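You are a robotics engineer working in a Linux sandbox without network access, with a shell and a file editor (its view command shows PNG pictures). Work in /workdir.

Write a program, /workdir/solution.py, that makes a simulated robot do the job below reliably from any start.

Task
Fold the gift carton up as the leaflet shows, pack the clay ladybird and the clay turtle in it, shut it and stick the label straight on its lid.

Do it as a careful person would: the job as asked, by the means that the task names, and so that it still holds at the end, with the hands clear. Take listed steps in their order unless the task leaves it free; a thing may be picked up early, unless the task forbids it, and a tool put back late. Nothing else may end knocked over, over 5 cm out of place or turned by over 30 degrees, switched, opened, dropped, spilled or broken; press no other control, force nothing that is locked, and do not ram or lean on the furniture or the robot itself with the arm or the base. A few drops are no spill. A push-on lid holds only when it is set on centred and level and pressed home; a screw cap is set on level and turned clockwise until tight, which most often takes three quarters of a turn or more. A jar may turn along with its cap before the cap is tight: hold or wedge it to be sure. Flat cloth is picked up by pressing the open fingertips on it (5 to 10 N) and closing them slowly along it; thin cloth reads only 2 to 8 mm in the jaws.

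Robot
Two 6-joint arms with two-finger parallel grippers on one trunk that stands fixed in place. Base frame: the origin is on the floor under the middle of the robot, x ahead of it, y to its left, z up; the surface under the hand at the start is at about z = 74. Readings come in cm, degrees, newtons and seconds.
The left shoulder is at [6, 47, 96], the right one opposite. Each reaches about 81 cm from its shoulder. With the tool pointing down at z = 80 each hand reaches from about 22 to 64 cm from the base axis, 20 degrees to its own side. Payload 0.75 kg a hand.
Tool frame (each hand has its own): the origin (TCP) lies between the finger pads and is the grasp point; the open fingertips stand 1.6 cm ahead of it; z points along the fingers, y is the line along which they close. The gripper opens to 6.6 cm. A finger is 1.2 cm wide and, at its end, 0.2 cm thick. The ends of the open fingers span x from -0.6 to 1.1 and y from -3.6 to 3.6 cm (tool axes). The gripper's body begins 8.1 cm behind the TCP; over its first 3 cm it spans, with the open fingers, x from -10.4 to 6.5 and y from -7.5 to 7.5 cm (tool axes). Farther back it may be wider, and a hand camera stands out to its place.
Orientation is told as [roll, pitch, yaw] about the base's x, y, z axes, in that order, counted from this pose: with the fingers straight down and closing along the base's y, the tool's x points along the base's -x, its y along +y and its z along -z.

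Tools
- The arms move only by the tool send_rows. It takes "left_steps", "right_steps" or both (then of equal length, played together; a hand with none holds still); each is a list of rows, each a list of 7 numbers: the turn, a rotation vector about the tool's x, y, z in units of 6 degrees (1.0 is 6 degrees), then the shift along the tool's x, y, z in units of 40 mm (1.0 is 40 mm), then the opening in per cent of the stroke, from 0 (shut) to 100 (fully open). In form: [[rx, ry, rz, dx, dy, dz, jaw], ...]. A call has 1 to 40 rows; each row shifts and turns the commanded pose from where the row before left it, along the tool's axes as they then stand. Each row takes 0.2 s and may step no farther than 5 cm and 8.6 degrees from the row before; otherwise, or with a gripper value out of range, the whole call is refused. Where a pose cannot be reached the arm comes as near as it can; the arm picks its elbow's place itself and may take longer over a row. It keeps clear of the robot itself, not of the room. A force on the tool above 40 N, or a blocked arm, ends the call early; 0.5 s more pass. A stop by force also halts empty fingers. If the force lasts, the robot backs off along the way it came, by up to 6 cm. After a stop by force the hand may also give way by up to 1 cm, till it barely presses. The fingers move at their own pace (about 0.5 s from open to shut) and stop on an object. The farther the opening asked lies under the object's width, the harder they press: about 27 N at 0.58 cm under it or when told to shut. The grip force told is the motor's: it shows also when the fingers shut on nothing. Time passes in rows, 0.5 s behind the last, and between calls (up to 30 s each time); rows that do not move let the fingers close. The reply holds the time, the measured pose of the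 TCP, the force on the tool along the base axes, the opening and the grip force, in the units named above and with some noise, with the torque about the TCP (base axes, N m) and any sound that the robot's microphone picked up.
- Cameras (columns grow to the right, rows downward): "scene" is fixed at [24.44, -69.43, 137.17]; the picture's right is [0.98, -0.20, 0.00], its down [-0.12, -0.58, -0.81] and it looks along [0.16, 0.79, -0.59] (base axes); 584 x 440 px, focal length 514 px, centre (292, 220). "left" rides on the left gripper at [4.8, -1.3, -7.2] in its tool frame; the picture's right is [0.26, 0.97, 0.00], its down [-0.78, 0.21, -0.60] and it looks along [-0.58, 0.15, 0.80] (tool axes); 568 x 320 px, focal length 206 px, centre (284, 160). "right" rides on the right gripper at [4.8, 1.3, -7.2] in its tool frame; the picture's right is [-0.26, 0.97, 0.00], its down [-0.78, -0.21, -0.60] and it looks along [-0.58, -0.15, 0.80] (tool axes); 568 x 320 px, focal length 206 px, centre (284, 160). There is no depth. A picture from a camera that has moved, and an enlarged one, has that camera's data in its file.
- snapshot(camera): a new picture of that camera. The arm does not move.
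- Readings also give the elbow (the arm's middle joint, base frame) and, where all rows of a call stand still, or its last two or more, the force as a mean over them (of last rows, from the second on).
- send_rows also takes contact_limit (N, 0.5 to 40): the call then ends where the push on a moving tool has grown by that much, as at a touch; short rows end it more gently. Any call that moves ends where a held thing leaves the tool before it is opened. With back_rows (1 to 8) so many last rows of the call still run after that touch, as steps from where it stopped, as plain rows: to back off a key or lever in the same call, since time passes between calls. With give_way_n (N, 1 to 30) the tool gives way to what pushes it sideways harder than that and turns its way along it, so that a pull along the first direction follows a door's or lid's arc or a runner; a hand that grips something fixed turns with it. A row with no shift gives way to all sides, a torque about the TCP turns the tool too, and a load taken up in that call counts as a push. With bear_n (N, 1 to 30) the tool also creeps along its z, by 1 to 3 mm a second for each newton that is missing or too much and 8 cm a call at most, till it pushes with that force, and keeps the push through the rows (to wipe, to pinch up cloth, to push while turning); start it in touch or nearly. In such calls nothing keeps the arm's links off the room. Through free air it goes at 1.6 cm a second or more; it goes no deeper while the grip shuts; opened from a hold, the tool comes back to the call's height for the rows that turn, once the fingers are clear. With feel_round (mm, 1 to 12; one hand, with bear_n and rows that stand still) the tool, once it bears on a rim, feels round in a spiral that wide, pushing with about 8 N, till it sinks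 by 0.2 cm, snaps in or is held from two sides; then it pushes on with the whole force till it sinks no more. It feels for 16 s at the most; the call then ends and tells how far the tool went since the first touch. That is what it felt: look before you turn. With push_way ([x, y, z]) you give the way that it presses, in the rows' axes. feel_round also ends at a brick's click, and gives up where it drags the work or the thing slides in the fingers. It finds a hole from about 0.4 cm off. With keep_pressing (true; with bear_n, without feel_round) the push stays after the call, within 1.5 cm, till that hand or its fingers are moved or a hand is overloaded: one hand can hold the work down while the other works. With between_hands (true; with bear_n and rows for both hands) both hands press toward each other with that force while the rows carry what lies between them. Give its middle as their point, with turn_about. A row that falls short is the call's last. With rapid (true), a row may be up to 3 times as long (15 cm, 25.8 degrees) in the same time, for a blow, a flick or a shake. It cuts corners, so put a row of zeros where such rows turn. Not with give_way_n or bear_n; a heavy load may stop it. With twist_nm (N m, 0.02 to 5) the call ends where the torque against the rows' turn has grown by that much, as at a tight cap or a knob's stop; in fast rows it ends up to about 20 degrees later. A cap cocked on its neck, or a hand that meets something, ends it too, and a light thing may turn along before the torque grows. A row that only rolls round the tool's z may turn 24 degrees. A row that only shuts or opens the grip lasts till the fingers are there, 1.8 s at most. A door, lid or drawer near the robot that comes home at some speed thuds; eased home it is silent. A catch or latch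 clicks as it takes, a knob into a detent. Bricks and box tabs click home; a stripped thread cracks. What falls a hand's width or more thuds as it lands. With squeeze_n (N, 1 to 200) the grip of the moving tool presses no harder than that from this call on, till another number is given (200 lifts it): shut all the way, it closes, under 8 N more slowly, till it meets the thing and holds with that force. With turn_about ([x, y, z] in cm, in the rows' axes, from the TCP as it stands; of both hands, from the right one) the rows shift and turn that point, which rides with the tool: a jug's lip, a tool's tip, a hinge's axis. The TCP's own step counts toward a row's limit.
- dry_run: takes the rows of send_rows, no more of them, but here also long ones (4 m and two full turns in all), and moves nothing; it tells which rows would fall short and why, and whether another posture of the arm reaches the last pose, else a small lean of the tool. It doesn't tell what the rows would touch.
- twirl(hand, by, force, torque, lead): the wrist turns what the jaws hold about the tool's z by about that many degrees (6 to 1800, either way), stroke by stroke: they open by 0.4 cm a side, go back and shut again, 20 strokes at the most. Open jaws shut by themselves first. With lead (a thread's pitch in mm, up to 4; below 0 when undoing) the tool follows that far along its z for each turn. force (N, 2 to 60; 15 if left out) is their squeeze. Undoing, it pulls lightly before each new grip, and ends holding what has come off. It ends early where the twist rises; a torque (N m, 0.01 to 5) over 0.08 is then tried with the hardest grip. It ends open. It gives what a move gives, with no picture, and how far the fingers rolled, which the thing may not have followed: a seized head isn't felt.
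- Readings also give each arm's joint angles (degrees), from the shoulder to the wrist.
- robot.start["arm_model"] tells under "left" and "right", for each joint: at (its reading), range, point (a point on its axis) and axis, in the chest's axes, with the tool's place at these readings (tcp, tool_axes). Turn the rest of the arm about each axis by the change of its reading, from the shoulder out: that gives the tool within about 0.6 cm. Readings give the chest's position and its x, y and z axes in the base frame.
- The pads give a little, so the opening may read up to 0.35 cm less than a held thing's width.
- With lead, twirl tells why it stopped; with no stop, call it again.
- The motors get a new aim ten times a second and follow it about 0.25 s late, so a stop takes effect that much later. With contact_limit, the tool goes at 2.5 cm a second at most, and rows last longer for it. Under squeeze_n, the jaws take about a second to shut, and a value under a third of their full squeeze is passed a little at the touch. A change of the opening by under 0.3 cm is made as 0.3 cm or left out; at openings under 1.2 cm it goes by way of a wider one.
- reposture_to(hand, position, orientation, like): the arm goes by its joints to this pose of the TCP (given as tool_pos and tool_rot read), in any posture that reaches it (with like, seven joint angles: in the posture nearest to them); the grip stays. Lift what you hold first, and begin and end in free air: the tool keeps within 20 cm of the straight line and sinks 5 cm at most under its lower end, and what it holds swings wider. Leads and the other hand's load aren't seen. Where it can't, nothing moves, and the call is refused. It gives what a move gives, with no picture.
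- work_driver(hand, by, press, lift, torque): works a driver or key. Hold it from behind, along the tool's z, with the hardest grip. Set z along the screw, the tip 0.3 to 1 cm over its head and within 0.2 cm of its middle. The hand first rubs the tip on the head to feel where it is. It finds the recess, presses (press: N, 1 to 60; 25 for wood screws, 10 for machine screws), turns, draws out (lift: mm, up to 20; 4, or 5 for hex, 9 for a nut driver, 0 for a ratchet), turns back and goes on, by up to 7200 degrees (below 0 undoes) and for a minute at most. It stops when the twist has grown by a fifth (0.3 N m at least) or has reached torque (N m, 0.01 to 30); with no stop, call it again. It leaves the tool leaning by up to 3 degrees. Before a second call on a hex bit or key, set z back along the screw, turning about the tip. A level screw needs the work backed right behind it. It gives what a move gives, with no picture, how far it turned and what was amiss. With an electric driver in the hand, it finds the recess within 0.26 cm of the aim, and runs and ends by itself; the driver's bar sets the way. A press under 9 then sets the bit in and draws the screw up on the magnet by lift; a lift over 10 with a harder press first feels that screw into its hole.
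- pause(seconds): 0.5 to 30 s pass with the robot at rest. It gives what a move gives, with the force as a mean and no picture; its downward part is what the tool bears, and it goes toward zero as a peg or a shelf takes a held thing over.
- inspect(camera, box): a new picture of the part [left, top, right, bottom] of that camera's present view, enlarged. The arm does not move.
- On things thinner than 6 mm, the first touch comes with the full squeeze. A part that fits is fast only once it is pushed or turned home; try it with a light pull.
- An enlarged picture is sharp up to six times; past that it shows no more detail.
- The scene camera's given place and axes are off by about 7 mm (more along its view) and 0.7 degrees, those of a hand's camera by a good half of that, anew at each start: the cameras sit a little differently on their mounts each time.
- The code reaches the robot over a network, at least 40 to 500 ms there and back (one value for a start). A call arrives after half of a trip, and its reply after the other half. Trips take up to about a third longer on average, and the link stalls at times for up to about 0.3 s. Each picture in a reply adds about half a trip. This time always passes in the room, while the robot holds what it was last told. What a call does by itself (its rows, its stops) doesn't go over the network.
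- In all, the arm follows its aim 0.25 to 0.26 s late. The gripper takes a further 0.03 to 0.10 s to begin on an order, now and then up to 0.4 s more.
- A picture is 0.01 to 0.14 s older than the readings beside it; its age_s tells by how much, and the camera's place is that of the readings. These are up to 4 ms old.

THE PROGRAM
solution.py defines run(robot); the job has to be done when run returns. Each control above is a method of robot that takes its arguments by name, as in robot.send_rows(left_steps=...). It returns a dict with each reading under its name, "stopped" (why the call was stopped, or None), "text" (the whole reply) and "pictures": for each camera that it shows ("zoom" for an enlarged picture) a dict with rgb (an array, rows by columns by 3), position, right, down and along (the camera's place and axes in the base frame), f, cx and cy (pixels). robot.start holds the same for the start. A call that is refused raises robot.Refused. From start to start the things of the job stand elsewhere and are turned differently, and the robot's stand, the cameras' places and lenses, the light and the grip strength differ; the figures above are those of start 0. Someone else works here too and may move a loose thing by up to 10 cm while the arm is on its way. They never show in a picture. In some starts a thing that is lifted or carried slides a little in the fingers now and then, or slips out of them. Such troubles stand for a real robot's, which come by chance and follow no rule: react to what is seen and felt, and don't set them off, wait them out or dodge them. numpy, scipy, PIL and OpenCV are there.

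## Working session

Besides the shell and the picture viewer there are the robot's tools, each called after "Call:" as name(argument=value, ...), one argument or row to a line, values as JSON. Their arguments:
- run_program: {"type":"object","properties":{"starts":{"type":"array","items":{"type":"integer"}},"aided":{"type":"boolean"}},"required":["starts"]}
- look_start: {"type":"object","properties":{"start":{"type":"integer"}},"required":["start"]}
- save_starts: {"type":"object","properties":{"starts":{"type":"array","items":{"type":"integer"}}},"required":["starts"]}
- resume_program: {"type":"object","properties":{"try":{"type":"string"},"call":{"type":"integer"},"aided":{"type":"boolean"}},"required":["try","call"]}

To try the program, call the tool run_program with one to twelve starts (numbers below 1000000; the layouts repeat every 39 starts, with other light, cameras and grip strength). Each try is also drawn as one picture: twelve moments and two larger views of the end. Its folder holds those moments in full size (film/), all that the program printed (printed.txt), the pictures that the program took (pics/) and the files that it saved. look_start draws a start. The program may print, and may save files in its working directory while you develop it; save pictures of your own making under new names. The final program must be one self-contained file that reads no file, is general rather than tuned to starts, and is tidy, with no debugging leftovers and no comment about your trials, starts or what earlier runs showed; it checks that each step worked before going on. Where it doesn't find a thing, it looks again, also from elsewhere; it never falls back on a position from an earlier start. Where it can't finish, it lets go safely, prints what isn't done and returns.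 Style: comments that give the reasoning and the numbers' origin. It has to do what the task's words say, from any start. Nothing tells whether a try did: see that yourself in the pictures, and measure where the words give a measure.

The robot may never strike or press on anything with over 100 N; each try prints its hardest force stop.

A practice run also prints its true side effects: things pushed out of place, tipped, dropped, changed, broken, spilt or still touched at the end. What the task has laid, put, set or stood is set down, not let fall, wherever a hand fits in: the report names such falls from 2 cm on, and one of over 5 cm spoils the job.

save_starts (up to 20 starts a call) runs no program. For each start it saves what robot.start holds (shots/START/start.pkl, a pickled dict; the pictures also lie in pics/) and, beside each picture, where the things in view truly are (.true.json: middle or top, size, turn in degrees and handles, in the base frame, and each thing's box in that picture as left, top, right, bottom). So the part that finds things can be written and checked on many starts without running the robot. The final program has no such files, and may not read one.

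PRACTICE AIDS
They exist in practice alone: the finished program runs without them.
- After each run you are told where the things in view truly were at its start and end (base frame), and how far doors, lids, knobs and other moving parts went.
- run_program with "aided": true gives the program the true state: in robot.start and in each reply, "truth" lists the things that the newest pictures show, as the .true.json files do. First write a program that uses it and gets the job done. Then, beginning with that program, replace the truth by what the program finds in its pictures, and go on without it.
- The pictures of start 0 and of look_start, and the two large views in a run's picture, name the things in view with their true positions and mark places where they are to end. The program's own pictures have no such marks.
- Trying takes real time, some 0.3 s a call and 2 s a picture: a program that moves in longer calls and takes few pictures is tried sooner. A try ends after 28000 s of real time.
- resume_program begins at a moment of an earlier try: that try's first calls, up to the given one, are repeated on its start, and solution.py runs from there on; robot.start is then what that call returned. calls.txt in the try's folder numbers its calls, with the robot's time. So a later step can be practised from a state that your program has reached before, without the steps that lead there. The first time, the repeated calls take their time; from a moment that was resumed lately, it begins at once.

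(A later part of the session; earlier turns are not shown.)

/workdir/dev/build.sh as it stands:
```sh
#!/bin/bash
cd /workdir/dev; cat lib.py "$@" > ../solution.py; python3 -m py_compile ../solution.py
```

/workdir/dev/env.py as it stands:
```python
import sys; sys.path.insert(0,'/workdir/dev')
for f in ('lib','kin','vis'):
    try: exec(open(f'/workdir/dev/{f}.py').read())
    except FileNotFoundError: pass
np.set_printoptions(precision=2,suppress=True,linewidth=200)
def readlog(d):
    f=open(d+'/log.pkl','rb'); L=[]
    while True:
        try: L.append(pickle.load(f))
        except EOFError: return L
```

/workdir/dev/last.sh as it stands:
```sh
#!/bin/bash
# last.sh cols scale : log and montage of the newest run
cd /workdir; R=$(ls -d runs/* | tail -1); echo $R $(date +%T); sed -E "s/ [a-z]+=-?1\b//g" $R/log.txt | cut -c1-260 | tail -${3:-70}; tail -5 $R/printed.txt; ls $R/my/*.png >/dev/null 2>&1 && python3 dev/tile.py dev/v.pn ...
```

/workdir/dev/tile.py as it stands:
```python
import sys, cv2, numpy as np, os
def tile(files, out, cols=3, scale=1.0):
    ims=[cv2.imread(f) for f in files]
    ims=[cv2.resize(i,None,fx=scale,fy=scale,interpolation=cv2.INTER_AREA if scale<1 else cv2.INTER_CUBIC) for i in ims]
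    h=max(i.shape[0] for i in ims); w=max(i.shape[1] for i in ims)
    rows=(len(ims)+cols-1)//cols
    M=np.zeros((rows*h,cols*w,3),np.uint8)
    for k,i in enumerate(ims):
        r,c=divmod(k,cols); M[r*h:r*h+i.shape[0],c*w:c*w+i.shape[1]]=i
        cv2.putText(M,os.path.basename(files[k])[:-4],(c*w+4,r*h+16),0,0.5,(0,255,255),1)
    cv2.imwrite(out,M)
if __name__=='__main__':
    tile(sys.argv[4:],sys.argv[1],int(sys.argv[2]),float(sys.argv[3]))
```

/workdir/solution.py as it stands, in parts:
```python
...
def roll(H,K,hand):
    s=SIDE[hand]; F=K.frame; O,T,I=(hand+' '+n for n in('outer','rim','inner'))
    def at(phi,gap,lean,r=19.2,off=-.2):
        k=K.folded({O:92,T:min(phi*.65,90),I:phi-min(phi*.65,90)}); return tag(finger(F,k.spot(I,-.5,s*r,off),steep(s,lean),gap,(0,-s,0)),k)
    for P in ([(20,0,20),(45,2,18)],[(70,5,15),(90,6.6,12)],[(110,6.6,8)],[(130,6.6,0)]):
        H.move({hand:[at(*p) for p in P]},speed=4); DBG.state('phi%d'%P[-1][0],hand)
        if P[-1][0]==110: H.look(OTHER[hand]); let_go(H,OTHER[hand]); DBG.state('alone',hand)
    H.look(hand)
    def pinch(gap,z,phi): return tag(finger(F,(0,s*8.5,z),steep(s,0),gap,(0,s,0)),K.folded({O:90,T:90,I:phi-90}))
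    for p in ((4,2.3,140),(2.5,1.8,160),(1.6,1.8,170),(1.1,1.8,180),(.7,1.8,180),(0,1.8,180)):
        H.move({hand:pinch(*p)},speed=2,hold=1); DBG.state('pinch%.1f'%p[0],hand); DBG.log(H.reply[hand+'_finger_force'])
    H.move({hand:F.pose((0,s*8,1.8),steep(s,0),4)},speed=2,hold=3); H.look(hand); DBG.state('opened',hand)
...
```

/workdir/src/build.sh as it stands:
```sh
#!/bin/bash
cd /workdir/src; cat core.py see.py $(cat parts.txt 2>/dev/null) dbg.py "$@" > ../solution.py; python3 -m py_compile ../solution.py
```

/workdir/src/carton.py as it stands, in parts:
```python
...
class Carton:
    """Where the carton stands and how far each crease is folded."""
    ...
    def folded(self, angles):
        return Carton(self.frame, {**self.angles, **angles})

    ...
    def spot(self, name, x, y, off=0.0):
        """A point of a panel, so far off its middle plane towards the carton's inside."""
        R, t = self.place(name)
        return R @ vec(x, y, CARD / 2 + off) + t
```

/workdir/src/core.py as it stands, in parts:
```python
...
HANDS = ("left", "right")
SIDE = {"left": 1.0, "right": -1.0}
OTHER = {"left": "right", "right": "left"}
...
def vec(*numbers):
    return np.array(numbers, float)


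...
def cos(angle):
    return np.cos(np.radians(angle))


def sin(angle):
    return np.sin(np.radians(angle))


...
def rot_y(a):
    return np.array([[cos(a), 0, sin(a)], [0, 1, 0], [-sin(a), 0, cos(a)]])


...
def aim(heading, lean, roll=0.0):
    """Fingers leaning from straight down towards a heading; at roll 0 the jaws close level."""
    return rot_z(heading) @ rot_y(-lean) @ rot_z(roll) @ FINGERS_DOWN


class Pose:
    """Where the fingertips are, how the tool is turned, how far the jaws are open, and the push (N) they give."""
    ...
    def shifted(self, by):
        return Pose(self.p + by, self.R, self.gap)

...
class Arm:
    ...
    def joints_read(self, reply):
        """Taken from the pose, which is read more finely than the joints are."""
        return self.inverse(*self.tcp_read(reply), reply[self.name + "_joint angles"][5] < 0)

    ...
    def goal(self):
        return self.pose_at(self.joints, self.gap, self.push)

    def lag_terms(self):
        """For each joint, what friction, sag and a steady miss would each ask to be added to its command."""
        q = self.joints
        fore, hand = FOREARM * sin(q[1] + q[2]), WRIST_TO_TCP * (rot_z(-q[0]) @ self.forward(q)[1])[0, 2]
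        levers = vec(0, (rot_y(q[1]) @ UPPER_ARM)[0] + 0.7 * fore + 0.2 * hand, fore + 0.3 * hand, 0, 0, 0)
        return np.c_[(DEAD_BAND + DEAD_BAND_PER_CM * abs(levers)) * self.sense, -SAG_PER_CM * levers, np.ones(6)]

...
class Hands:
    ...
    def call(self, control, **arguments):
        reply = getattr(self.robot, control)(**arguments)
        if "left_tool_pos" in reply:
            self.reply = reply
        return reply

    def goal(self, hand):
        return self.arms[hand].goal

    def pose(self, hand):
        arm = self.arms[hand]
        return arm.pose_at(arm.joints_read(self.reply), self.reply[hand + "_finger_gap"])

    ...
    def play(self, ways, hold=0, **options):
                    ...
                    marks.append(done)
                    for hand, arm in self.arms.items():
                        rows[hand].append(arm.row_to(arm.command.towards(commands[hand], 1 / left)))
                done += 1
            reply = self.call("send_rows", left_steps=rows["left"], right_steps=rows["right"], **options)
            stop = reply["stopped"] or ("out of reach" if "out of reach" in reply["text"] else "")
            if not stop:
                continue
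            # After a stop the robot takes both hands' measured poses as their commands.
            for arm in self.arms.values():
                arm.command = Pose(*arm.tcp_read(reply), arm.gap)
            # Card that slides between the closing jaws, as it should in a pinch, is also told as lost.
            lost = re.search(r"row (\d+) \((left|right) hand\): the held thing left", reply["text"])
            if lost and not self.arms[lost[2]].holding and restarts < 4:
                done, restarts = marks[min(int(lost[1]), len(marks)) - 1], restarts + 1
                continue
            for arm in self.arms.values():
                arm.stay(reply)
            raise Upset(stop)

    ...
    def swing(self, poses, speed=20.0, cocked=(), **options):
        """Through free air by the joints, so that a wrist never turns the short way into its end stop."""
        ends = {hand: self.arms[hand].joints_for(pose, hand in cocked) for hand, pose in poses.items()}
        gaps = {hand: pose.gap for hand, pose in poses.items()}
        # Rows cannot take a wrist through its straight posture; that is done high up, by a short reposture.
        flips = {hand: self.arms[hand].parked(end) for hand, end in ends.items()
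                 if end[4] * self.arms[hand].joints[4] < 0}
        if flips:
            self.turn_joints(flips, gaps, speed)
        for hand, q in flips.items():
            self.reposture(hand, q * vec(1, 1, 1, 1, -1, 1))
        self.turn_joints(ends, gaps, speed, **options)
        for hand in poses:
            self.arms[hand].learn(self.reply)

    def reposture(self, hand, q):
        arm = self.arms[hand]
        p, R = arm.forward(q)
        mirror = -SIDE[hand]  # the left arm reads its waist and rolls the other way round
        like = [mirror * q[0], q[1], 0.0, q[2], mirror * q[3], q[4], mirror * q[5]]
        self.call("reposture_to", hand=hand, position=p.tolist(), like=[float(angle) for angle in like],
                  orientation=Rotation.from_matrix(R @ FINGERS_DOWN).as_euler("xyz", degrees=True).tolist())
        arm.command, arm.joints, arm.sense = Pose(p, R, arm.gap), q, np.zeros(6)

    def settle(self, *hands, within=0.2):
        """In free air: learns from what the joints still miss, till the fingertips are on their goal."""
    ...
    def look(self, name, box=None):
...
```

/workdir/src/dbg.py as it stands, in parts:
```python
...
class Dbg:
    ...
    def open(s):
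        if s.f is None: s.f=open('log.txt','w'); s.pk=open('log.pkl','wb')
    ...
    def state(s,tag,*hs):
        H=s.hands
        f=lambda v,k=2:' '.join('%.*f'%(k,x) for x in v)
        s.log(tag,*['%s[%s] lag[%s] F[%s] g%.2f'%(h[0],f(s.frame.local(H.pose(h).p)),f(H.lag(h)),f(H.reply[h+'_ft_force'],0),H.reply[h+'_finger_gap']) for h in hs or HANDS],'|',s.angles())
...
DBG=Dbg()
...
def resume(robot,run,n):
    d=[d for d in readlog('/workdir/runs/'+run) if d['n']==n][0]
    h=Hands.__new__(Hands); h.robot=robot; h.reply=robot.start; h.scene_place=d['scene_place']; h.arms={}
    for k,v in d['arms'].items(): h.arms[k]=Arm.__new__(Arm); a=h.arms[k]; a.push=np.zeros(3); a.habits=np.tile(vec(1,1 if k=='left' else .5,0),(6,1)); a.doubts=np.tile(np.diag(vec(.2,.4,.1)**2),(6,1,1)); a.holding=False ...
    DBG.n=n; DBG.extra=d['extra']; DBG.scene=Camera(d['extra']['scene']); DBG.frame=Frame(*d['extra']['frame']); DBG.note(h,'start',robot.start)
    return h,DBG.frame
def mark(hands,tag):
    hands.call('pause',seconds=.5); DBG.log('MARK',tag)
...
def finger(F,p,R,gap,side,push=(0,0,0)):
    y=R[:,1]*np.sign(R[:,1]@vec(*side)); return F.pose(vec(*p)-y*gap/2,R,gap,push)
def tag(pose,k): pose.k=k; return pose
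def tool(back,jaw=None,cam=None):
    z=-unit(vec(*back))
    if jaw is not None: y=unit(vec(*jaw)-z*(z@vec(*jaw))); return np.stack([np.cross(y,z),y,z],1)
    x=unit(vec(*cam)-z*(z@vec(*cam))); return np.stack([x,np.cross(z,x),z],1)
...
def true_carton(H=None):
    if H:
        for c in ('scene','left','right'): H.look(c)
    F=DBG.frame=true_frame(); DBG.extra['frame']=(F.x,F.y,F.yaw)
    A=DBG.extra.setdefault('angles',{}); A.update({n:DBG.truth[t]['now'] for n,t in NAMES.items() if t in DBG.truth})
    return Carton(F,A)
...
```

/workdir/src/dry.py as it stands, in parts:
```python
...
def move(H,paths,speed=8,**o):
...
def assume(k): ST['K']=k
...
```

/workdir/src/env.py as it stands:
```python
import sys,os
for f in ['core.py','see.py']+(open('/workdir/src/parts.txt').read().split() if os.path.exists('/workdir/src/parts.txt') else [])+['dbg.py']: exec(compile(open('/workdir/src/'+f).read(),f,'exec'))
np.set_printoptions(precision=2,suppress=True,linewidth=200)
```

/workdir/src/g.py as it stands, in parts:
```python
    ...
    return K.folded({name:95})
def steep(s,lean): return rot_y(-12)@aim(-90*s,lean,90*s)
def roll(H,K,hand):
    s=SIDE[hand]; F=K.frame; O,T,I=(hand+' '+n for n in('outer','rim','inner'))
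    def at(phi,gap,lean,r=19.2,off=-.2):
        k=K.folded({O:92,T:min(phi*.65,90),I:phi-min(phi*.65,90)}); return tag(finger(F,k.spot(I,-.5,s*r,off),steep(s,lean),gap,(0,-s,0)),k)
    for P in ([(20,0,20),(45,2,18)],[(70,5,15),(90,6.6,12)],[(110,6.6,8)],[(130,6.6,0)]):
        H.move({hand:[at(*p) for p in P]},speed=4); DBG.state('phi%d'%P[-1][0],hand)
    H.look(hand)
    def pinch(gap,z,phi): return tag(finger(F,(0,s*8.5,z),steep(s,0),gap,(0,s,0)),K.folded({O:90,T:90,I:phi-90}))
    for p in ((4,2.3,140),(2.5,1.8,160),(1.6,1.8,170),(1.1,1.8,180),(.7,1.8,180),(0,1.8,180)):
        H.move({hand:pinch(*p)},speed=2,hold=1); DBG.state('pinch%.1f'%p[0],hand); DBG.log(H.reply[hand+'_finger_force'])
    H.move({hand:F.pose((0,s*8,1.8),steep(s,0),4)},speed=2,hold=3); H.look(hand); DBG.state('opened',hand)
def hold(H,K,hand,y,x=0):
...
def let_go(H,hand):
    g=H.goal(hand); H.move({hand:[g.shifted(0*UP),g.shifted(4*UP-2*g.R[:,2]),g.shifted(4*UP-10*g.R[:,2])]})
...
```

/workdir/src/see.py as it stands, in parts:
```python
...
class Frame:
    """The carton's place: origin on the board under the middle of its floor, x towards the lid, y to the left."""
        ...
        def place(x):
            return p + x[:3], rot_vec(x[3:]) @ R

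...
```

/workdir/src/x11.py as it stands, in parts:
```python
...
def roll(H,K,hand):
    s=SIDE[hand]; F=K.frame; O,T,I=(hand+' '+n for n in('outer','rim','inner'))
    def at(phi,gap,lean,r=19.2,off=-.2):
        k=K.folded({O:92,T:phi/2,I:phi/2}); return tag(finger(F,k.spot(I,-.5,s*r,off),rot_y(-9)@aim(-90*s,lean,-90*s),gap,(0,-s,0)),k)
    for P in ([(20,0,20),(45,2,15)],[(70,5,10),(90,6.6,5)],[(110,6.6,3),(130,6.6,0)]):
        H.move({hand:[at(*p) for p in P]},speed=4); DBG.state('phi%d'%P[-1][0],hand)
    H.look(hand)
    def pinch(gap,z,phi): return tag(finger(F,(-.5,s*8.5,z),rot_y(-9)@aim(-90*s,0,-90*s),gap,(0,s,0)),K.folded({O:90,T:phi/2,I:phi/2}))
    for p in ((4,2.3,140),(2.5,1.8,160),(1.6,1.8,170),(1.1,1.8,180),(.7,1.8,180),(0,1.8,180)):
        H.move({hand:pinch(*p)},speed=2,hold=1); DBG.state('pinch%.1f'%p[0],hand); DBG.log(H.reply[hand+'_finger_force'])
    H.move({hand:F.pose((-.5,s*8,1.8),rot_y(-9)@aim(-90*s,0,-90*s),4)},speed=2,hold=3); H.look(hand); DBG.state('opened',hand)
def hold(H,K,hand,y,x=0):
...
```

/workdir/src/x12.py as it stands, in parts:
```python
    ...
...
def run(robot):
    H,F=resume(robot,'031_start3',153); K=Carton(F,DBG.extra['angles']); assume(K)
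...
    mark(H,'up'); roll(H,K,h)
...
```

```bash
cd /workdir/src; python3 - <<'E'
g=open('g.py').read()
g+='''def clasp(K,hand,gap=0,out=0,push=0,lean=25,y=2,r=1.8):
    s=SIDE[hand]; u=K.place('front')[0]@vec(-1,0,0); b=cos(lean)*u+sin(lean)*vec(0,s,0)
    return tag(K.frame.pose(K.spot('front',-4.9-r,s*y)+out*u,tool(b,cam=(0,s,0)),gap,(0,0,-push)),K)
'''
g=g.replace("        if P[-1][0]==110: H.look(OTHER[hand]); let_go(H,OTHER[hand]); DBG.state('alone',hand)\n","")
open('g.py','w').write(g)
run='''def run(robot):
    H,F=resume(robot,'031_start3',153); K=Carton(F,DBG.extra['angles']); assume(K)
    s=-1; h='right'; o='left'; DBG.hide='lbe lfe llw'.split()
    H.move({h:H.goal(h).shifted((0,0,8))}); let_go(H,o)
    def at(a,b,lean,r,off,X=-2):
        k=K.folded({h+' outer':a,h+' rim':b/2,h+' inner':b/2}); return tag(finger(K.frame,k.spot(h+' inner',X,s*r,off),steep(s,lean),4,(0,s,0)),k)
    K=K.folded({'front':82})
    H.swing({h:at(0,0,52,22.5,5),o:clasp(K,o,3,6)}); H.settle(o)
    H.move({o:[clasp(K,o,3),clasp(K,o)]},speed=4,hold=2); DBG.state('clasped',o)
    T=Carton(Frame(F.x,F.y,F.yaw,16),K.angles)
    H.move({o:clasp(T,o),h:at(0,0,52,22.5,.5)},speed=4); H.look(h); H.look('scene'); DBG.state('tilted')
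    H.move({h:tag(at(0,0,52,19,.5),T)},speed=4)
    H.move({h:at(10,10,52,18.8,-1),o:clasp(K,o)},speed=4); H.move({o:clasp(K,o,push=12)}); DBG.state('down')
    for p in ((30,20,48,18.6,-.3),(60,20,36,18.4,-.2,-1),(90,20,24,18.4,-.2,-.5)): H.move({h:at(*p)},speed=4); DBG.state(str(p[0]),h)
    H.call('pause',seconds=3); H.look(o)
    H.move({h:[at(60,0,36,18.4,-.2),at(40,0,44,18.8,-.5),at(40,0,44,22.5,-.5)]}); DBG.state('free',h)
    def tip(a,b,lean,r,off):
        k=K.folded({h+' outer':a,h+' rim':b/2,h+' inner':b/2}); return tag(F.pose(k.spot(h+' inner',-.5,s*r,off),steep(s,lean)),k)
    H.move({h:[tip(40,0,44,22.5,-.5),tip(40,0,44,21,-2.5),tip(40,0,44,18.8,-1.8)]}); H.look(h)
    H.move({h:[tip(60,20,36,18.6,-.3),tip(90,20,22,19,-.2)]},speed=5); DBG.state('up',h)
    mark(H,'up'); roll(H,K,h)
    H.move({h:H.goal(h).shifted((0,0,10))}); H.move({o:[clasp(K,o),clasp(K,o,3),clasp(K,o,3,7)]}); DBG.hide=[]; true_carton(H); DBG.state('done'); mark(H,'right side')
'''
open('x12.py','w').write(g+run)
E
python3 dry.py x12.py 0,0; ./build.sh x12.py
```

```text
1 L43 l.rail/left front ear 0.1
2 L36<43 l.rail/left front ear 0.1
7 L51 r.f-/right inner -0.3
12 L53 l.d405/r.f+ 0.7
16 L22<60 l.d405/r.f+ 1.1, l.d405/r.rail 0.5
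17 L22<60 l.d405/r.f+ 0.3, l.d405/r.rail -0.0
18 L22<60 l.d405/r.rail -0.1
20 L26<60 l.d405/r.wrist 0.4
21 L26<60 l.d405/r.wrist 1.1, r.d405/lid 0.6, r.d405/right wing 0.6
22 L26<60 r.d405/lid 0.6, r.d405/right wing 0.6
23 L26<60 r.d405/lid 0.6, r.d405/right wing 0.6
24 L26<60 r.f+/right front ear -0.5, r.f+/right inner -0.3, r.d405/lid 0.6, r.d405/right wing 0.6
25 L26<60 r.f+/right front ear -0.7, r.f+/right outer -0.3, r.f+/right rim -0.9, r.f+/right inner -0.9, r.d405/lid 0.6, r.d405/right wing 0.6
26 L27<60 r.d405/lid 0.6, r.d405/right wing 0.6
27 L61 l.d405/r.rail 0.5, l.d405/r.f+ 0.7
28 L61 l.d405/r.f+ 1.0, l.d405/r.rail 1.2
```

```bash
cd /workdir/src; sed -i 's/lean=25,y=2,r=1.8/lean=35,y=2.3,r=2.3/' g.py x12.py; python3 dry.py x12.py 0,0 | grep " l\."; ./build.sh x12.py
```

```text
1 L43 l.rail/left front ear 0.1
2 L36<43 l.rail/left front ear 0.1
17 L22<60 l.d405/r.rail 1.1
27 L61 l.d405/r.rail 0.6
```

Call:
resume_program(
  try="031_start3",
  call=153,
  aided=true,
)

```text
start 3: the program ran to its end; ended at 410 s after 45 calls; force stops 0; side effects: none; picture: runs/034_start3/film.png
truly, at the start (base frame, cm): gift carton middle [33.5, 0.1, 74.7], turned -90.0 degrees; clay ladybird middle [50.1, 21.9, 75.5], turned -81.0 degrees; gift carton inside top [33.9, 0.1, 74.9], turned -90.0 degrees; clay turtle middle [49.0, 34.8, 75.5], turned -90.0 degrees; label middle [43.9, -32.0, 82.1], turned -90.0 degrees; gift carton right outer wall middle [33.4, -11.2, 74.7], turned to 0.0 degrees (shut 90.0, open 0.0); gift carton right wall top middle [33.4, -14.5, 74.7], turned to -0.0 degrees (shut 90.0, open 0.0); gift carton right inner wall middle [33.4, -17.7, 74.7], turned to -0.0 degrees (shut 90.0, open 0.0); gift carton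 right front ear middle [25.7, -10.0, 74.7], turned to -0.0 degrees (shut 90.0, open 0.0); gift carton right back ear middle [41.1, -10.1, 74.7], turned to 0.0 degrees (shut 90.0, open 0.0); gift carton front wall middle [25.7, 0.1, 74.7], turned to 0.0 degrees (shut 90.0, open 0.0); gift carton back wall middle [41.4, 0.0, 74.7], turned to -0.0 degrees (shut 90.0, open 0.0); blue craft board middle [41.0, 0.0, 74.3], turned -90.0 degrees; gift carton left inner wall middle [33.6, 17.8, 74.7], turned to -0.0 degrees (shut 90.0, open 0.0); gift carton right lid wing middle [49.0, -9.3, 74.7], turned to 0.0 degrees (shut 90.0, open 0.0); gift carton left wall top middle [33.5, 14.6, 74.7], turned to -0.0 degrees (shut 90.0, open 0.0)
truly, at the end (base frame, cm): gift carton middle [33.9, 2.3, 74.7], turned -89.0 degrees; clay ladybird middle [50.1, 21.9, 75.5], turned -81.0 degrees; gift carton inside top [34.3, 2.3, 74.9], turned -89.0 degrees; clay turtle middle [49.0, 34.8, 75.5], turned -90.0 degrees; label middle [43.9, -31.9, 82.1], turned -90.0 degrees; gift carton right inner wall middle [34.0, -6.9, 81.2], turned to 67.0 degrees (shut 90.0, open 0.0); gift carton front wall middle [28.4, 2.2, 77.6], turned to 79.6 degrees (shut 90.0, open 0.0); gift carton right lid wing middle [42.4, -6.9, 84.8], turned to 1.4 degrees (shut 90.0, open 0.0); gift carton left front ear middle [30.4, 10.0, 77.9], turned to 97.2 degrees (shut 90.0, open 0.0); gift carton right wall top middle [34.0, -9.6, 79.8], turned to 38.6 degrees (shut 90.0, open 0.0); gift carton right front ear middle [30.7, -5.8, 77.9], turned to 87.0 degrees (shut 90.0, open 0.0); gift carton right back ear middle [37.8, -5.7, 78.1], turned to 87.0 degrees (shut 90.0, open 0.0); gift carton lid middle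 [42.3, 2.4, 84.8], turned to 0.1 degrees (shut 90.0, open 0.0); gift carton right outer wall middle [34.0, -7.8, 77.1], turned to 53.2 degrees (shut 90.0, open 0.0); gift carton tuck flap middle [44.8, 2.4, 91.7], turned to 0.0 degrees (shut 90.0, open 0.0); gift carton left back ear middle [37.6, 10.0, 78.1], turned to 99.4 degrees (shut 90.0, open 0.0)
truly, parts that move: gift carton right outer wall turns from 90 (shut) to 0 (open) degrees: 0 at the start, 0 to 93.6 on the way, 53.2 at the end; gift carton right wall top turns from 90 (shut) to 0 (open) degrees: -0 at the start, -0 to 74.8 on the way, 38.6 at the end; gift carton right inner wall turns from 90 (shut) to 0 (open) degrees: -0 at the start, -0 to 117.6 on the way, 67 at the end; gift carton right front ear turns from 90 (shut) to 0 (open) degrees: -0 at the start, -0 to 110.9 on the way, 87 at the end; gift carton right back ear turns from 90 (shut) to 0 (open) degrees: 0 at the start, 0 to 103.6 on the way, 87 at the end; gift carton front wall turns from 90 (shut) to 0 (open) degrees: 0 at the start, 0 to 82.1 on the way, 79.6 at the end; gift carton back wall turns from 90 (shut) to 0 (open) degrees: -0 at the start, -0 to 74 on the way, 70.4 at the end; gift carton left inner wall turns from 90 (shut) to 0 (open) degrees: -0 at the start, -0 to -0 on the way, -0 at the end
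```

```bash
cd /workdir; dev/last.sh 3 0.7 60
```

```text
runs/034_start3 12:12:06
161 clasped l[-4.96 2.24 2.56] lag[0.26 -0.06 0.13] F[-2 2 3] g0.18 | bw=73 fw=81 rbe=102 rfe=97 C0.3,-0.2,0.2 y0 t0
164 tilted l[-4.14 2.40 5.17] lag[0.06 0.10 0.05] F[-6 6 3] g0.18 r[-2.33 -21.41 2.12] lag[-0.00 -0.14 -0.07] F[-4 -2 6] g4.07 | bw=73 fw=82 rbe=102 rfe=97 C0.2,-0.1,1.5 y0 t15
167 down l[-5.19 2.37 2.48] lag[0.03 0.07 0.05] F[-1 -2 12] g0.22 r[-2.43 -17.73 3.17] lag[-0.11 -0.17 -0.12] F[4 2 -10] g4.11 | bw=73 fw=80 rbe=102 rfe=97 riw=4 row=9 rwt=5 C0.2,-0.2,0.1 y0 t0
168 30 r[-2.33 -15.56 7.43] lag[-0.02 -0.35 -0.22] F[-0 -1 -8] g4.11 | bw=73 fw=80 rbe=102 rfe=97 riw=7 row=31 rwt=8 C0.1,-0.2,0.2 y0 t0
169 60 r[-1.34 -10.91 10.32] lag[-0.09 -0.24 -0.16] F[-3 -5 -2] g4.11 | bw=73 fw=79 rbe=102 rfe=97 riw=6 row=62 rwt=7 C0.1,-0.2,0.1 y0 t0
170 90 r[-0.73 -5.65 10.85] lag[-0.06 -0.32 -0.04] F[-5 -10 0] g4.11 | bw=73 fw=79 rbe=102 rfe=102 riw=5 row=92 rwt=7 C0.1,-0.1,0.1 y0 t0
173 free r[-2.25 -18.21 10.19] lag[0.04 -0.15 -0.06] F[6 6 -6] g4.07 | bw=73 fw=79 rbe=102 rfe=97 row=50 C0.1,-0.1,0.1 y0 t0
176 up r[-0.54 -7.21 10.59] lag[-0.04 -0.25 -0.07] F[-6 -9 0] g0.00 | bw=73 fw=79 rbe=102 rfe=106 riw=6 row=93 rwt=8 C0.1,-0.1,0.1 y0 t0
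177 MARK up
178 phi45 r[-0.39 -5.74 9.62] lag[0.04 -0.08 0.20] F[-5 -9 2] g2.04 | bw=73 fw=79 rbe=102 rfe=111 riw=14 row=94 rwt=28 C0.1,-0.1,0.1 y0 t0
179 phi90 r[-0.43 -6.31 5.94] lag[-0.07 0.10 0.19] F[-4 -6 4] g6.59 | bw=73 fw=79 rbe=102 rfe=98 riw=13 row=89 rwt=75 C0.1,-0.1,0.1 y0 t0
180 phi110 r[-0.47 -6.40 4.66] lag[-0.07 0.23 0.31] F[-5 -8 4] g6.59 | bw=73 fw=79 rbe=104 rfe=97 riw=30 row=90 rwt=74 C0.1,-0.1,0.1 y0 t0
181 phi130 r[-0.55 -7.18 3.63] lag[-0.05 0.19 0.30] F[-4 -8 4] g6.59 | bw=73 fw=79 rbe=98 rfe=97 riw=61 row=89 rwt=64 C0.1,-0.1,0.1 y0 t0
183 pinch4.0 r[-0.26 -6.64 2.51] lag[-0.26 -0.15 0.21] F[-8 -13 5] g4.07 | bw=72 fw=79 rbe=95 rfe=92 riw=70 row=90 rwt=70 C0.1,-0.1,0.1 y0 t0
183 1.8
184 !! ['stopped in row 4 (right hand): the held thing left the tool; the commanded pose is now the measured one']
185 pinch2.5 r[0.25 -7.33 2.39] lag[0.25 -0.08 0.59] F[2 1 -9] g2.48 | bw=72 fw=80 rbe=92 rfe=91 riw=93 row=90 rwt=65 C0.3,-0.0,0.2 y1 t1
185 2.4
186 !! ['stopped in row 3 (right hand): the held thing left the tool; the commanded pose is now the measured one']
187 pinch1.6 r[0.46 -7.66 2.49] lag[0.46 0.05 0.69] F[7 12 -8] g1.55 | bw=71 fw=80 rbe=89 rfe=89 riw=107 row=89 rwt=63 C0.5,0.1,0.2 y1 t1
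187 2.5
188 pinch1.1 r[0.50 -7.82 2.51] lag[0.50 0.14 0.71] F[8 13 -2] g1.15 | bw=71 fw=80 rbe=90 rfe=89 riw=113 row=90 rwt=63 C0.6,0.2,0.2 y1 t1
188 4.9
189 pinch0.7 r[0.44 -7.91 2.54] lag[0.44 0.24 0.74] F[7 11 -3] g0.89 | bw=71 fw=80 rbe=90 rfe=90 riw=117 row=90 rwt=63 C0.5,0.2,0.3 y1 t1
189 10.4
190 pinch0.0 r[0.26 -8.02 2.58] lag[0.26 0.48 0.78] F[7 14 -2] g0.85 | bw=71 fw=80 rbe=90 rfe=90 riw=118 row=90 rwt=62 C0.4,0.1,0.3 y0 t2
190 9.9
192 opened r[0.23 -7.44 2.85] lag[0.22 0.56 1.05] F[-3 -6 3] g3.96 | bw=70 fw=79 rbe=89 rfe=89 riw=93 row=88 rwt=55 C0.4,0.1,0.1 y0 t0
197 done l[-6.54 2.16 9.95] lag[0.05 -0.15 0.59] F[-0 -1 -7] g3.00 r[-0.37 -7.70 13.05] lag[0.03 0.30 1.25] F[2 4 -5] g3.96 | fw=80 lbe=99 lfe=97 rbe=87 rfe=87 riw=67 row=53 rwt=39 C0.0,0.0,0.1 y0 t0
198 MARK right side
```

View /workdir/dev/v.png

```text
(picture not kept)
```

```bash
cd /workdir/src
python3 - <<'E'
from env import *
L=readlog('/workdir/runs/034_start3')
for d in L:
    if d['kind'] in('reposture_to',) or d['n'] in (156,158,159,183,184,185,186,187):
        print(d['n'],d['kind'],round(d['clock'],1),*[(h[0],np.round(vec(*d[h+'_tool_pos'])-d['arms'][h]['command'][0],2).tolist(),np.round(d[h+'_tool_pos'],2).tolist()) for h in HANDS])
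E
grep -n reposture ../runs/034_start3/calls.txt | tail -2 | cut -c1-400
```

```text
156 send_rows 340.3 ('l', [-0.27, 0.14, -1.34], [31.58, 6.51, 89.56]) ('r', [0.22, 0.33, -1.88], [49.42, -23.33, 118.25])
157 reposture_to 341.9 ('l', [-0.28, 0.16, -1.33], [31.57, 6.53, 89.57]) ('r', [-2.91, 1.13, -11.16], [46.29, -22.53, 108.97])
158 send_rows 346.2 ('l', [0.04, 0.23, -0.33], [27.92, 6.21, 84.57]) ('r', [0.08, -0.06, -0.14], [32.41, -20.63, 82.54])
159 send_rows 347.2 ('l', [0.01, 0.3, -0.42], [27.97, 6.14, 84.61]) ('r', [-0.06, -0.05, -0.15], [32.25, -20.59, 82.52])
183 send_rows 389.4 ('l', [0.41, -0.85, 1.28], [29.01, 6.21, 78.82]) ('r', [-0.38, -0.63, -0.56], [33.12, -4.15, 78.87])
184 send_rows 391.1 ('l', [0.5, -0.78, 1.35], [29.1, 6.28, 78.89]) ('r', [-0.44, -0.61, -1.43], [33.51, -4.88, 78.66])
185 send_rows 392.6 ('l', [0.57, -0.76, 1.3], [29.17, 6.3, 78.84]) ('r', [-0.3, -0.59, -1.34], [33.65, -4.86, 78.75])
186 send_rows 394.3 ('l', [0.62, -0.71, 1.31], [29.22, 6.35, 78.85]) ('r', [-0.09, -0.54, -1.26], [33.87, -5.26, 78.8])
187 send_rows 395.9 ('l', [0.69, -0.64, 1.29], [29.29, 6.42, 78.83]) ('r', [-0.1, -0.48, -1.21], [33.86, -5.2, 78.85])
127:127 283.6 s reposture_to
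157:157 341.9 s reposture_to
```

```bash
cd /workdir/src; python3 - <<'E'
c=open('core.py').read()
a=c.index("            # After a stop the robot takes"); b=c.index("            # Card that slides")
c=c[:a]+'''            # A stop moves both commands to about where the hands are; a reposture on the spot says exactly where.
            for hand, arm in self.arms.items():
                self.reposture(hand, arm.joints_read(reply) + (arm.lag_terms() * arm.habits)[:, 1:].sum(1))
'''+c[b:]
c=c.replace('''            self.reposture(hand, q * vec(1, 1, 1, 1, -1, 1))
''','''            self.arms[hand].joints = q * vec(1, 1, 1, 1, -1, 1)
            self.reposture(hand, self.arms[hand].joints)
''').replace("        arm.command, arm.joints, arm.sense = Pose(p, R, arm.gap), q, np.zeros(6)\n","        arm.command = Pose(p, R, arm.gap)\n")
open('core.py','w').write(c)
g=open('g.py').read()
g+='''def by_ear(K,hand,gap=0,out=0,push=0,lean=32):
    s=SIDE[hand]; b=vec(-sin(lean),0,cos(lean))
    return tag(K.frame.pose(K.spot(hand+' back ear',7.4,s*10.7)+out*b,tool(b,cam=(1,0,0)),gap,(0,0,-push)),K)
'''
open('g.py','w').write(g)
run='''def run(robot):
    H,F=resume(robot,'034_start3',173); K=Carton(F,DBG.extra['angles']).folded({'right outer':50}); assume(K)
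    s=-1; h='right'; o='left'; DBG.hide='lbe lfe llw'.split()
    K=K.folded({'front':82})
    H.move({o:[clasp(K.folded({'front':90}),o),clasp(K,o,3),clasp(K,o,3,8)]}); K=true_carton(H); F=K.frame
    H.swing({o:by_ear(K,o,3,7)}); H.settle(o)
    H.move({o:[by_ear(K,o,3),by_ear(K,o)]},speed=4,hold=2); DBG.state('ear',o)
    K=K.folded({'back':92,o+' back ear':92})
    H.move({o:[by_ear(K,o),by_ear(K,o,push=12)]},speed=3); DBG.state('in',o); H.look(o); H.look('scene')
    def tip(a,b,lean,r,off):
        k=K.folded({h+' outer':a,h+' rim':b/2,h+' inner':b/2}); return tag(F.pose(k.spot(h+' inner',-.5,s*r,off),steep(s,lean)),k)
    H.move({h:[tip(50,0,44,22.5,-.5),tip(50,0,44,21,-3),tip(50,0,44,18.8,-2.5)]})
    H.move({h:[tip(60,20,36,18.6,-.3),tip(90,20,22,19,-.2)]},speed=5); DBG.state('up',h)
    mark(H,'up'); roll(H,K,h)
    H.move({h:H.goal(h).shifted(-8*H.goal(h).R[:,2])}); H.move({o:[by_ear(K,o),by_ear(K,o,3),by_ear(K,o,3,7)]}); DBG.hide=[]; true_carton(H); DBG.state('done'); mark(H,'right side')
'''
g=g.replace("rot_y(-12)@aim","rot_y(-28)@aim")
open('x13.py','w').write(g+run)
E
Q=1 python3 dry.py x13.py 0,0; ./build.sh x13.py
```

```text
1 L47 [-59, 16, 118, -42, 16, 70] [36, 9, 136, 93, 29, -53]
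2 L48 [-68, 23, 106, 43, 47, 82] [36, 9, 136, 93, 29, -53]
3 L49 [-63, 33, 104, 49, 39, 78] [36, 9, 136, 93, 29, -53], l.f+/left back ear -0.4
4 L51 l.f+/left front ear -0.5, [-64, 33, 106, 51, 38, 75] [36, 9, 136, 93, 29, -53]
5 L54 l.f+/left front ear -0.5, [-64, 33, 106, 51, 38, 75] [40, 18, 139, 139, 31, -108]
6 L55 l.f+/left front ear -0.5, r JUMP [ 55.  15. 124. -76.   1. 121.], r UNREACH [ 55.  15. 124. -76.   1. 121.], [-64, 33, 106, 51, 38, 75] [62, 19, 111, -35, 20, 85]
7 L22<56 l.f+/left front ear -0.5, [-64, 33, 106, 51, 38, 75] [64, 24, 105, -36, 26, 87]
8 L22<56 l.f+/left front ear -0.5, [-64, 33, 106, 51, 38, 75] [65, 29, 103, -40, 30, 93], r.d405/tuck 0.5
9 L22<56 [-64, 33, 106, 51, 38, 75] [66, 32, 100, -40, 34, 94], l.f+/left front ear -0.5, r.d405/tuck 0.1
10 L22<56 [-64, 33, 106, 51, 38, 75] [67, 36, 95, -38, 44, 93], l.f+/left front ear -0.5, l.rail/r.rail 0.3, r.d405/tuck 0.3
11 L26<56 [-64, 33, 106, 51, 38, 75] [67, 39, 92, -38, 44, 93], l.f+/left front ear -0.5, l.rail/r.rail -0.6, r.d405/tuck -0.1
12 L26<56 [-64, 33, 106, 51, 38, 75] [67, 38, 94, -39, 42, 94], l.f+/left front ear -0.5, l.rail/r.rail 0.2, r.d405/tuck -0.1
13 L26<56 [-64, 33, 106, 51, 38, 75] [67, 38, 95, -40, 42, 95], l.f+/left front ear -0.5, l.rail/r.rail 0.6, r.d405/tuck -0.1
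14 L26<56 [-64, 33, 106, 51, 38, 75] [66, 37, 96, -40, 42, 95], l.f+/left front ear -0.5, l.rail/r.rail 0.9, r.d405/tuck -0.1
15 L26<56 [-64, 33, 106, 51, 38, 75] [66, 37, 96, -40, 41, 95], l.f+/left front ear -0.5, l.rail/r.rail 1.1, r.f+/right front ear -0.5, r.f+/right inner -0.3, r.d405/tuck -0.1
16 L26<56 [-64, 33, 106, 51, 38, 75] [66, 37, 97, -41, 41, 95], l.f+/left front ear -0.5, r.f+/right front ear -0.9, r.f+/right outer -0.3, r.f+/right rim -0.9, r.f+/right inner -0.9, r.d405/tuck -0.1
17 L27<56 [-64, 33, 106, 51, 38, 75] [66, 37, 96, -40, 41, 95], l.f+/left front ear -0.5, l.rail/r.rail 0.9, r.d405/tuck -0.1
18 L57 l.f+/left front ear -0.5, l.rail/r.rail 1.0, [-64, 33, 106, 51, 38, 75] [71, 27, 99, -35, 50, 92]
19 L57 l.f+/left front ear -0.5, l.d405/stand 0.5, [-69, 23, 108, 44, 46, 79] [71, 27, 99, -35, 50, 92], l.rail/r.rail 0.9
```

```bash
cd /workdir/src; python3 - <<'E'
x=open('x13.py').read()
x=x.replace("rot_y(-28)@aim(-90*s,lean,90*s)","rot_y(-13)@aim(-90*s,lean,-90*s)").replace("k.spot(I,-.5,","k.spot(I,-.8,").replace("(0,s*8.5,z)","(-.5,s*8.5,z)").replace("(0,s*8,1.8)","(-.5,s*8,1.8)").replace("' inner',-.5,s*r","' inner',-.8,s*r")
x=x.replace("H.move({h:[tip(50,0,44,22.5,-.5),tip(50,0,44,21,-3),tip(50,0,44,18.8,-2.5)]})","H.move({h:H.goal(h).shifted((0,0,4))}); H.swing({h:tip(50,0,18,23,-2)}); H.move({h:tip(50,0,18,20,-2.5)})")
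x=x.replace("[tip(60,20,36,18.6,-.3),tip(90,20,22,19,-.2)]","[tip(50,10,18,19.3,-1.2),tip(70,14,18,19,-.5),tip(90,20,18,19,-.2)]")
x=x.replace("(130,6.6,0)","(130,6.6,5)").replace("steep(s,0),gap","steep(s,gap),gap")
open('x13.py','w').write(x)
E
Q=1 python3 dry.py x13.py 0,0 | sed 's/l.f+.left front ear -0.5//; s/.-64, 33, 106, 51, 38, 75.//'; ./build.sh x13.py
```

```text
1 L47 [-59, 16, 118, -42, 16, 70] [36, 9, 136, 93, 29, -53]
2 L48 [-68, 23, 106, 43, 47, 82] [36, 9, 136, 93, 29, -53]
3 L49 [-63, 33, 104, 49, 39, 78] [36, 9, 136, 93, 29, -53], l.f+/left back ear -0.4
4 L51 ,  [36, 9, 136, 93, 29, -53]
5 L54 ,  [36, 2, 134, 77, 30, -35]
6 L54 ,  [46, 8, 124, 9, 26, -145]
7 L54 ,  [48, 13, 123, 9, 22, -143]
8 L55 , r.f-/right inner -0.3,  [58, 22, 101, -1, 35, -124]
9 L22<56 ,  [59, 25, 99, -2, 34, -123]
10 L22<56 ,  [60, 30, 97, -8, 36, -117]
11 L22<56  [61, 33, 94, -11, 40, -113], , l.rail/r.rail 1.0, r.cam/right wing 0.6
12 L22<56  [61, 35, 94, -13, 41, -111], , l.rail/r.rail 1.1
13 L26<56  [62, 37, 90, -14, 43, -111], , l.rail/r.rail 0.1, r.cam/lid 0.7, r.cam/right wing 0.6
14 L26<56  [62, 38, 91, -15, 44, -110], , l.rail/r.rail 0.6, r.cam/lid 0.7, r.cam/right wing 0.6
15 L26<56  [62, 38, 91, -15, 44, -110], , l.rail/r.rail 0.9, r.cam/right wing 0.6
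16 L26<56  [61, 37, 91, -15, 45, -109], , l.rail/r.rail 1.0, r.cam/right wing 0.7
17 L26<56  [61, 37, 91, -16, 45, -109], , l.rail/r.rail 1.2, r.f-/right front ear -0.5, r.f-/right inner -0.3, r.cam/right wing 0.7
18 L26<56  [61, 37, 92, -16, 46, -109], , r.f-/right front ear -0.9, r.f-/right outer -0.3, r.f-/right rim -0.9, r.f-/right inner -0.9, r.cam/right wing 0.6
19 L27<56  [62, 38, 90, -16, 46, -109], , l.rail/r.rail 0.9, r.cam/right wing 0.7
20 L57 , l.rail/r.rail 0.9,  [64, 28, 90, -14, 56, -110]
21 L57 , l.d405/stand 0.5, [-69, 23, 108, 44, 46, 79] [64, 28, 90, -14, 56, -110], l.rail/r.rail 0.9
```

Call:
resume_program(
  try="034_start3",
  call=173,
  aided=true,
)

```text
start 3: the program ran to its end; ended at 437 s after 39 calls; force stops 0; side effects: none; picture: runs/035_start3/film.png
truly, at the start (base frame, cm): gift carton middle [33.5, 0.1, 74.7], turned -90.0 degrees; clay ladybird middle [50.1, 21.9, 75.5], turned -81.0 degrees; gift carton inside top [33.9, 0.1, 74.9], turned -90.0 degrees; clay turtle middle [49.0, 34.8, 75.5], turned -90.0 degrees; label middle [43.9, -32.0, 82.1], turned -90.0 degrees; gift carton right outer wall middle [33.4, -11.2, 74.7], turned to 0.0 degrees (shut 90.0, open 0.0); gift carton right wall top middle [33.4, -14.5, 74.7], turned to -0.0 degrees (shut 90.0, open 0.0); gift carton right inner wall middle [33.4, -17.7, 74.7], turned to -0.0 degrees (shut 90.0, open 0.0); gift carton right front ear middle [25.7, -10.0, 74.7], turned to -0.0 degrees (shut 90.0, open 0.0); gift carton right back ear middle [41.1, -10.1, 74.7], turned to 0.0 degrees (shut 90.0, open 0.0); gift carton front wall middle [25.7, 0.1, 74.7], turned to 0.0 degrees (shut 90.0, open 0.0); gift carton back wall middle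 [41.4, 0.0, 74.7], turned to -0.0 degrees (shut 90.0, open 0.0); blue craft board middle [41.0, 0.0, 74.3], turned -90.0 degrees; gift carton left inner wall middle [33.6, 17.8, 74.7], turned to -0.0 degrees (shut 90.0, open 0.0); gift carton right lid wing middle [49.0, -9.3, 74.7], turned to 0.0 degrees (shut 90.0, open 0.0); gift carton left wall top middle [33.5, 14.6, 74.7], turned to -0.0 degrees (shut 90.0, open 0.0)
truly, at the end (base frame, cm): gift carton middle [33.1, 1.8, 74.7], turned -89.0 degrees; clay ladybird middle [50.1, 21.9, 75.5], turned -81.0 degrees; gift carton inside top [33.5, 1.8, 74.9], turned -89.0 degrees; clay turtle middle [49.0, 34.8, 75.5], turned -90.0 degrees; label middle [43.9, -31.9, 82.1], turned -90.0 degrees; gift carton right inner wall middle [33.3, -7.5, 81.0], turned to 63.3 degrees (shut 90.0, open 0.0); gift carton left front ear middle [29.8, 9.4, 77.8], turned to 97.3 degrees (shut 90.0, open 0.0); gift carton right wall top middle [33.3, -10.2, 79.7], turned to 45.0 degrees (shut 90.0, open 0.0); gift carton right front ear middle [30.0, -6.4, 77.8], turned to 87.1 degrees (shut 90.0, open 0.0); gift carton left back ear middle [36.4, 9.7, 77.9], turned to 91.4 degrees (shut 90.0, open 0.0); gift carton left lid wing middle [39.9, 11.2, 85.2], turned to 3.0 degrees (shut 90.0, open 0.0); gift carton right lid wing middle [40.2, -7.5, 85.2], turned to 1.4 degrees (shut 90.0, open 0.0); gift carton right outer wall middle [33.3, -8.4, 77.1], turned to 51.2 degrees (shut 90.0, open 0.0); gift carton right back ear middle [36.6, -6.2, 77.9], turned to 89.4 degrees (shut 90.0, open 0.0); gift carton left outer wall middle [33.0, 13.1, 74.8], turned to 0.8 degrees (shut 90.0, open 0.0); gift carton front wall middle [27.8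, 1.7, 77.6], turned to 81.1 degrees (shut 90.0, open 0.0)
truly, parts that move: gift carton right outer wall turns from 90 (shut) to 0 (open) degrees: 0 at the start, 0 to 92.5 on the way, 51.2 at the end; gift carton right wall top turns from 90 (shut) to 0 (open) degrees: -0 at the start, -0 to 81.6 on the way, 45 at the end; gift carton right inner wall turns from 90 (shut) to 0 (open) degrees: -0 at the start, -0 to 109.8 on the way, 63.3 at the end; gift carton right front ear turns from 90 (shut) to 0 (open) degrees: -0 at the start, -0 to 103 on the way, 87.1 at the end; gift carton right back ear turns from 90 (shut) to 0 (open) degrees: 0 at the start, 0 to 101.7 on the way, 89.4 at the end; gift carton front wall turns from 90 (shut) to 0 (open) degrees: 0 at the start, 0 to 82.1 on the way, 81.1 at the end; gift carton back wall turns from 90 (shut) to 0 (open) degrees: -0 at the start, -0 to 87.8 on the way, 87.7 at the end; gift carton left inner wall turns from 90 (shut) to 0 (open) degrees: -0 at the start, -0 to -0 on the way, -0 at the end
```

```bash
cd /workdir; dev/last.sh 3 0.7 60
```

```text
runs/035_start3 12:24:54
179 ear l[3.16 7.57 3.38] lag[0.09 0.01 0.07] F[-3 4 3] g0.18 | bw=73 fw=81 C0.1,-0.3,0.2 y-0 t0
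180 in l[2.21 7.67 2.66] lag[0.10 -0.23 0.11] F[6 -5 18] g0.22 | bw=87 fw=81 C0.1,-0.3,0.3 y1 t1
186 up r[-0.86 -7.25 10.52] lag[-0.05 -0.29 -0.14] F[-5 -10 0] g0.00 | bw=88 rbe=102 rfe=97 riw=8 row=91 rwt=10 C-0.0,-0.2,0.3 y1 t1
187 MARK up
188 phi45 r[-0.66 -5.78 9.60] lag[0.07 -0.11 0.18] F[-5 -9 2] g2.00 | bw=88 rfe=97 riw=14 row=91 rwt=34 C-0.0,-0.2,0.3 y1 t1
189 phi90 r[-0.71 -6.30 5.99] lag[-0.07 0.10 0.24] F[-5 -8 2] g6.59 | fw=81 rbe=102 rfe=97 riw=13 row=87 rwt=77 C-0.0,-0.2,0.2 y1 t0
190 phi110 r[-0.78 -6.43 4.70] lag[-0.09 0.20 0.35] F[-5 -9 3] g6.59 | fw=81 rbe=102 rfe=98 riw=25 row=87 rwt=81 C-0.1,-0.2,0.1 y1 t0
191 phi130 r[-0.80 -7.04 3.48] lag[-0.07 0.32 0.42] F[-4 -8 3] g6.59 | bw=88 fw=81 rbe=101 rfe=93 riw=51 row=87 rwt=72 C-0.1,-0.2,0.1 y1 t0
193 pinch4.0 r[-0.61 -6.77 2.63] lag[-0.07 -0.27 0.20] F[-7 -14 7] g3.89 | fw=81 rbe=94 rfe=93 riw=57 row=90 rwt=82 C-0.1,-0.2,0.1 y1 t0
193 2.9
194 !! ['stopped in row 4 (right hand): the held thing left the tool; the commanded pose is now the measured one']
197 pinch2.5 r[-0.47 -7.57 1.85] lag[0.05 -0.31 -0.01] F[-3 -5 3] g2.52 | fw=81 rbe=91 rfe=89 riw=80 row=89 rwt=81 C-0.0,-0.2,0.2 y1 t0
197 0.6
198 !! ['stopped in row 3 (right hand): the held thing left the tool; the commanded pose is now the measured one']
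201 pinch1.6 r[-0.50 -8.12 1.76] lag[0.01 -0.42 -0.06] F[0 -0 -4] g1.52 | fw=81 rbe=89 rfe=89 riw=101 row=89 rwt=72 C-0.2,-0.3,0.3 y1 t1
201 0.7
202 pinch1.1 r[-0.48 -8.37 1.77] lag[0.03 -0.42 -0.04] F[2 3 -7] g1.37 | bw=88 low=2 rbe=90 rfe=90 riw=109 row=90 rwt=70 C-0.1,-0.3,0.3 y2 t1
202 0.1
203 pinch0.7 r[-0.51 -8.35 1.82] lag[-0.01 -0.20 0.01] F[6 10 -2] g0.89 | bw=88 low=2 rbe=90 rfe=90 riw=110 row=90 rwt=70 C-0.1,-0.3,0.3 y2 t1
203 15.1
204 pinch0.0 r[-0.53 -8.36 1.86] lag[-0.03 0.14 0.06] F[6 12 -2] g0.89 | bw=88 low=2 rbe=90 rfe=90 riw=110 row=90 rwt=70 C-0.1,-0.3,0.3 y2 t1
204 14.7
206 opened r[-0.59 -7.95 1.99] lag[-0.09 0.05 0.19] F[-5 -9 2] g4.00 | fw=81 low=2 rbe=89 rfe=89 riw=90 row=88 rwt=66 C-0.2,-0.3,0.3 y2 t1
211 done l[-1.24 8.20 8.60] lag[-0.09 -0.09 0.11] F[4 -8 -6] g3.00 r[-1.94 -7.56 9.85] lag[-0.21 0.06 0.26] F[1 2 -6] g4.00 | fw=81 lbe=91 lfe=97 llw=3 rbe=89 rfe=87 riw=63 row=51 rwt=45 C0.0,0.0,0.1 y0 t0
212 MARK right side
```

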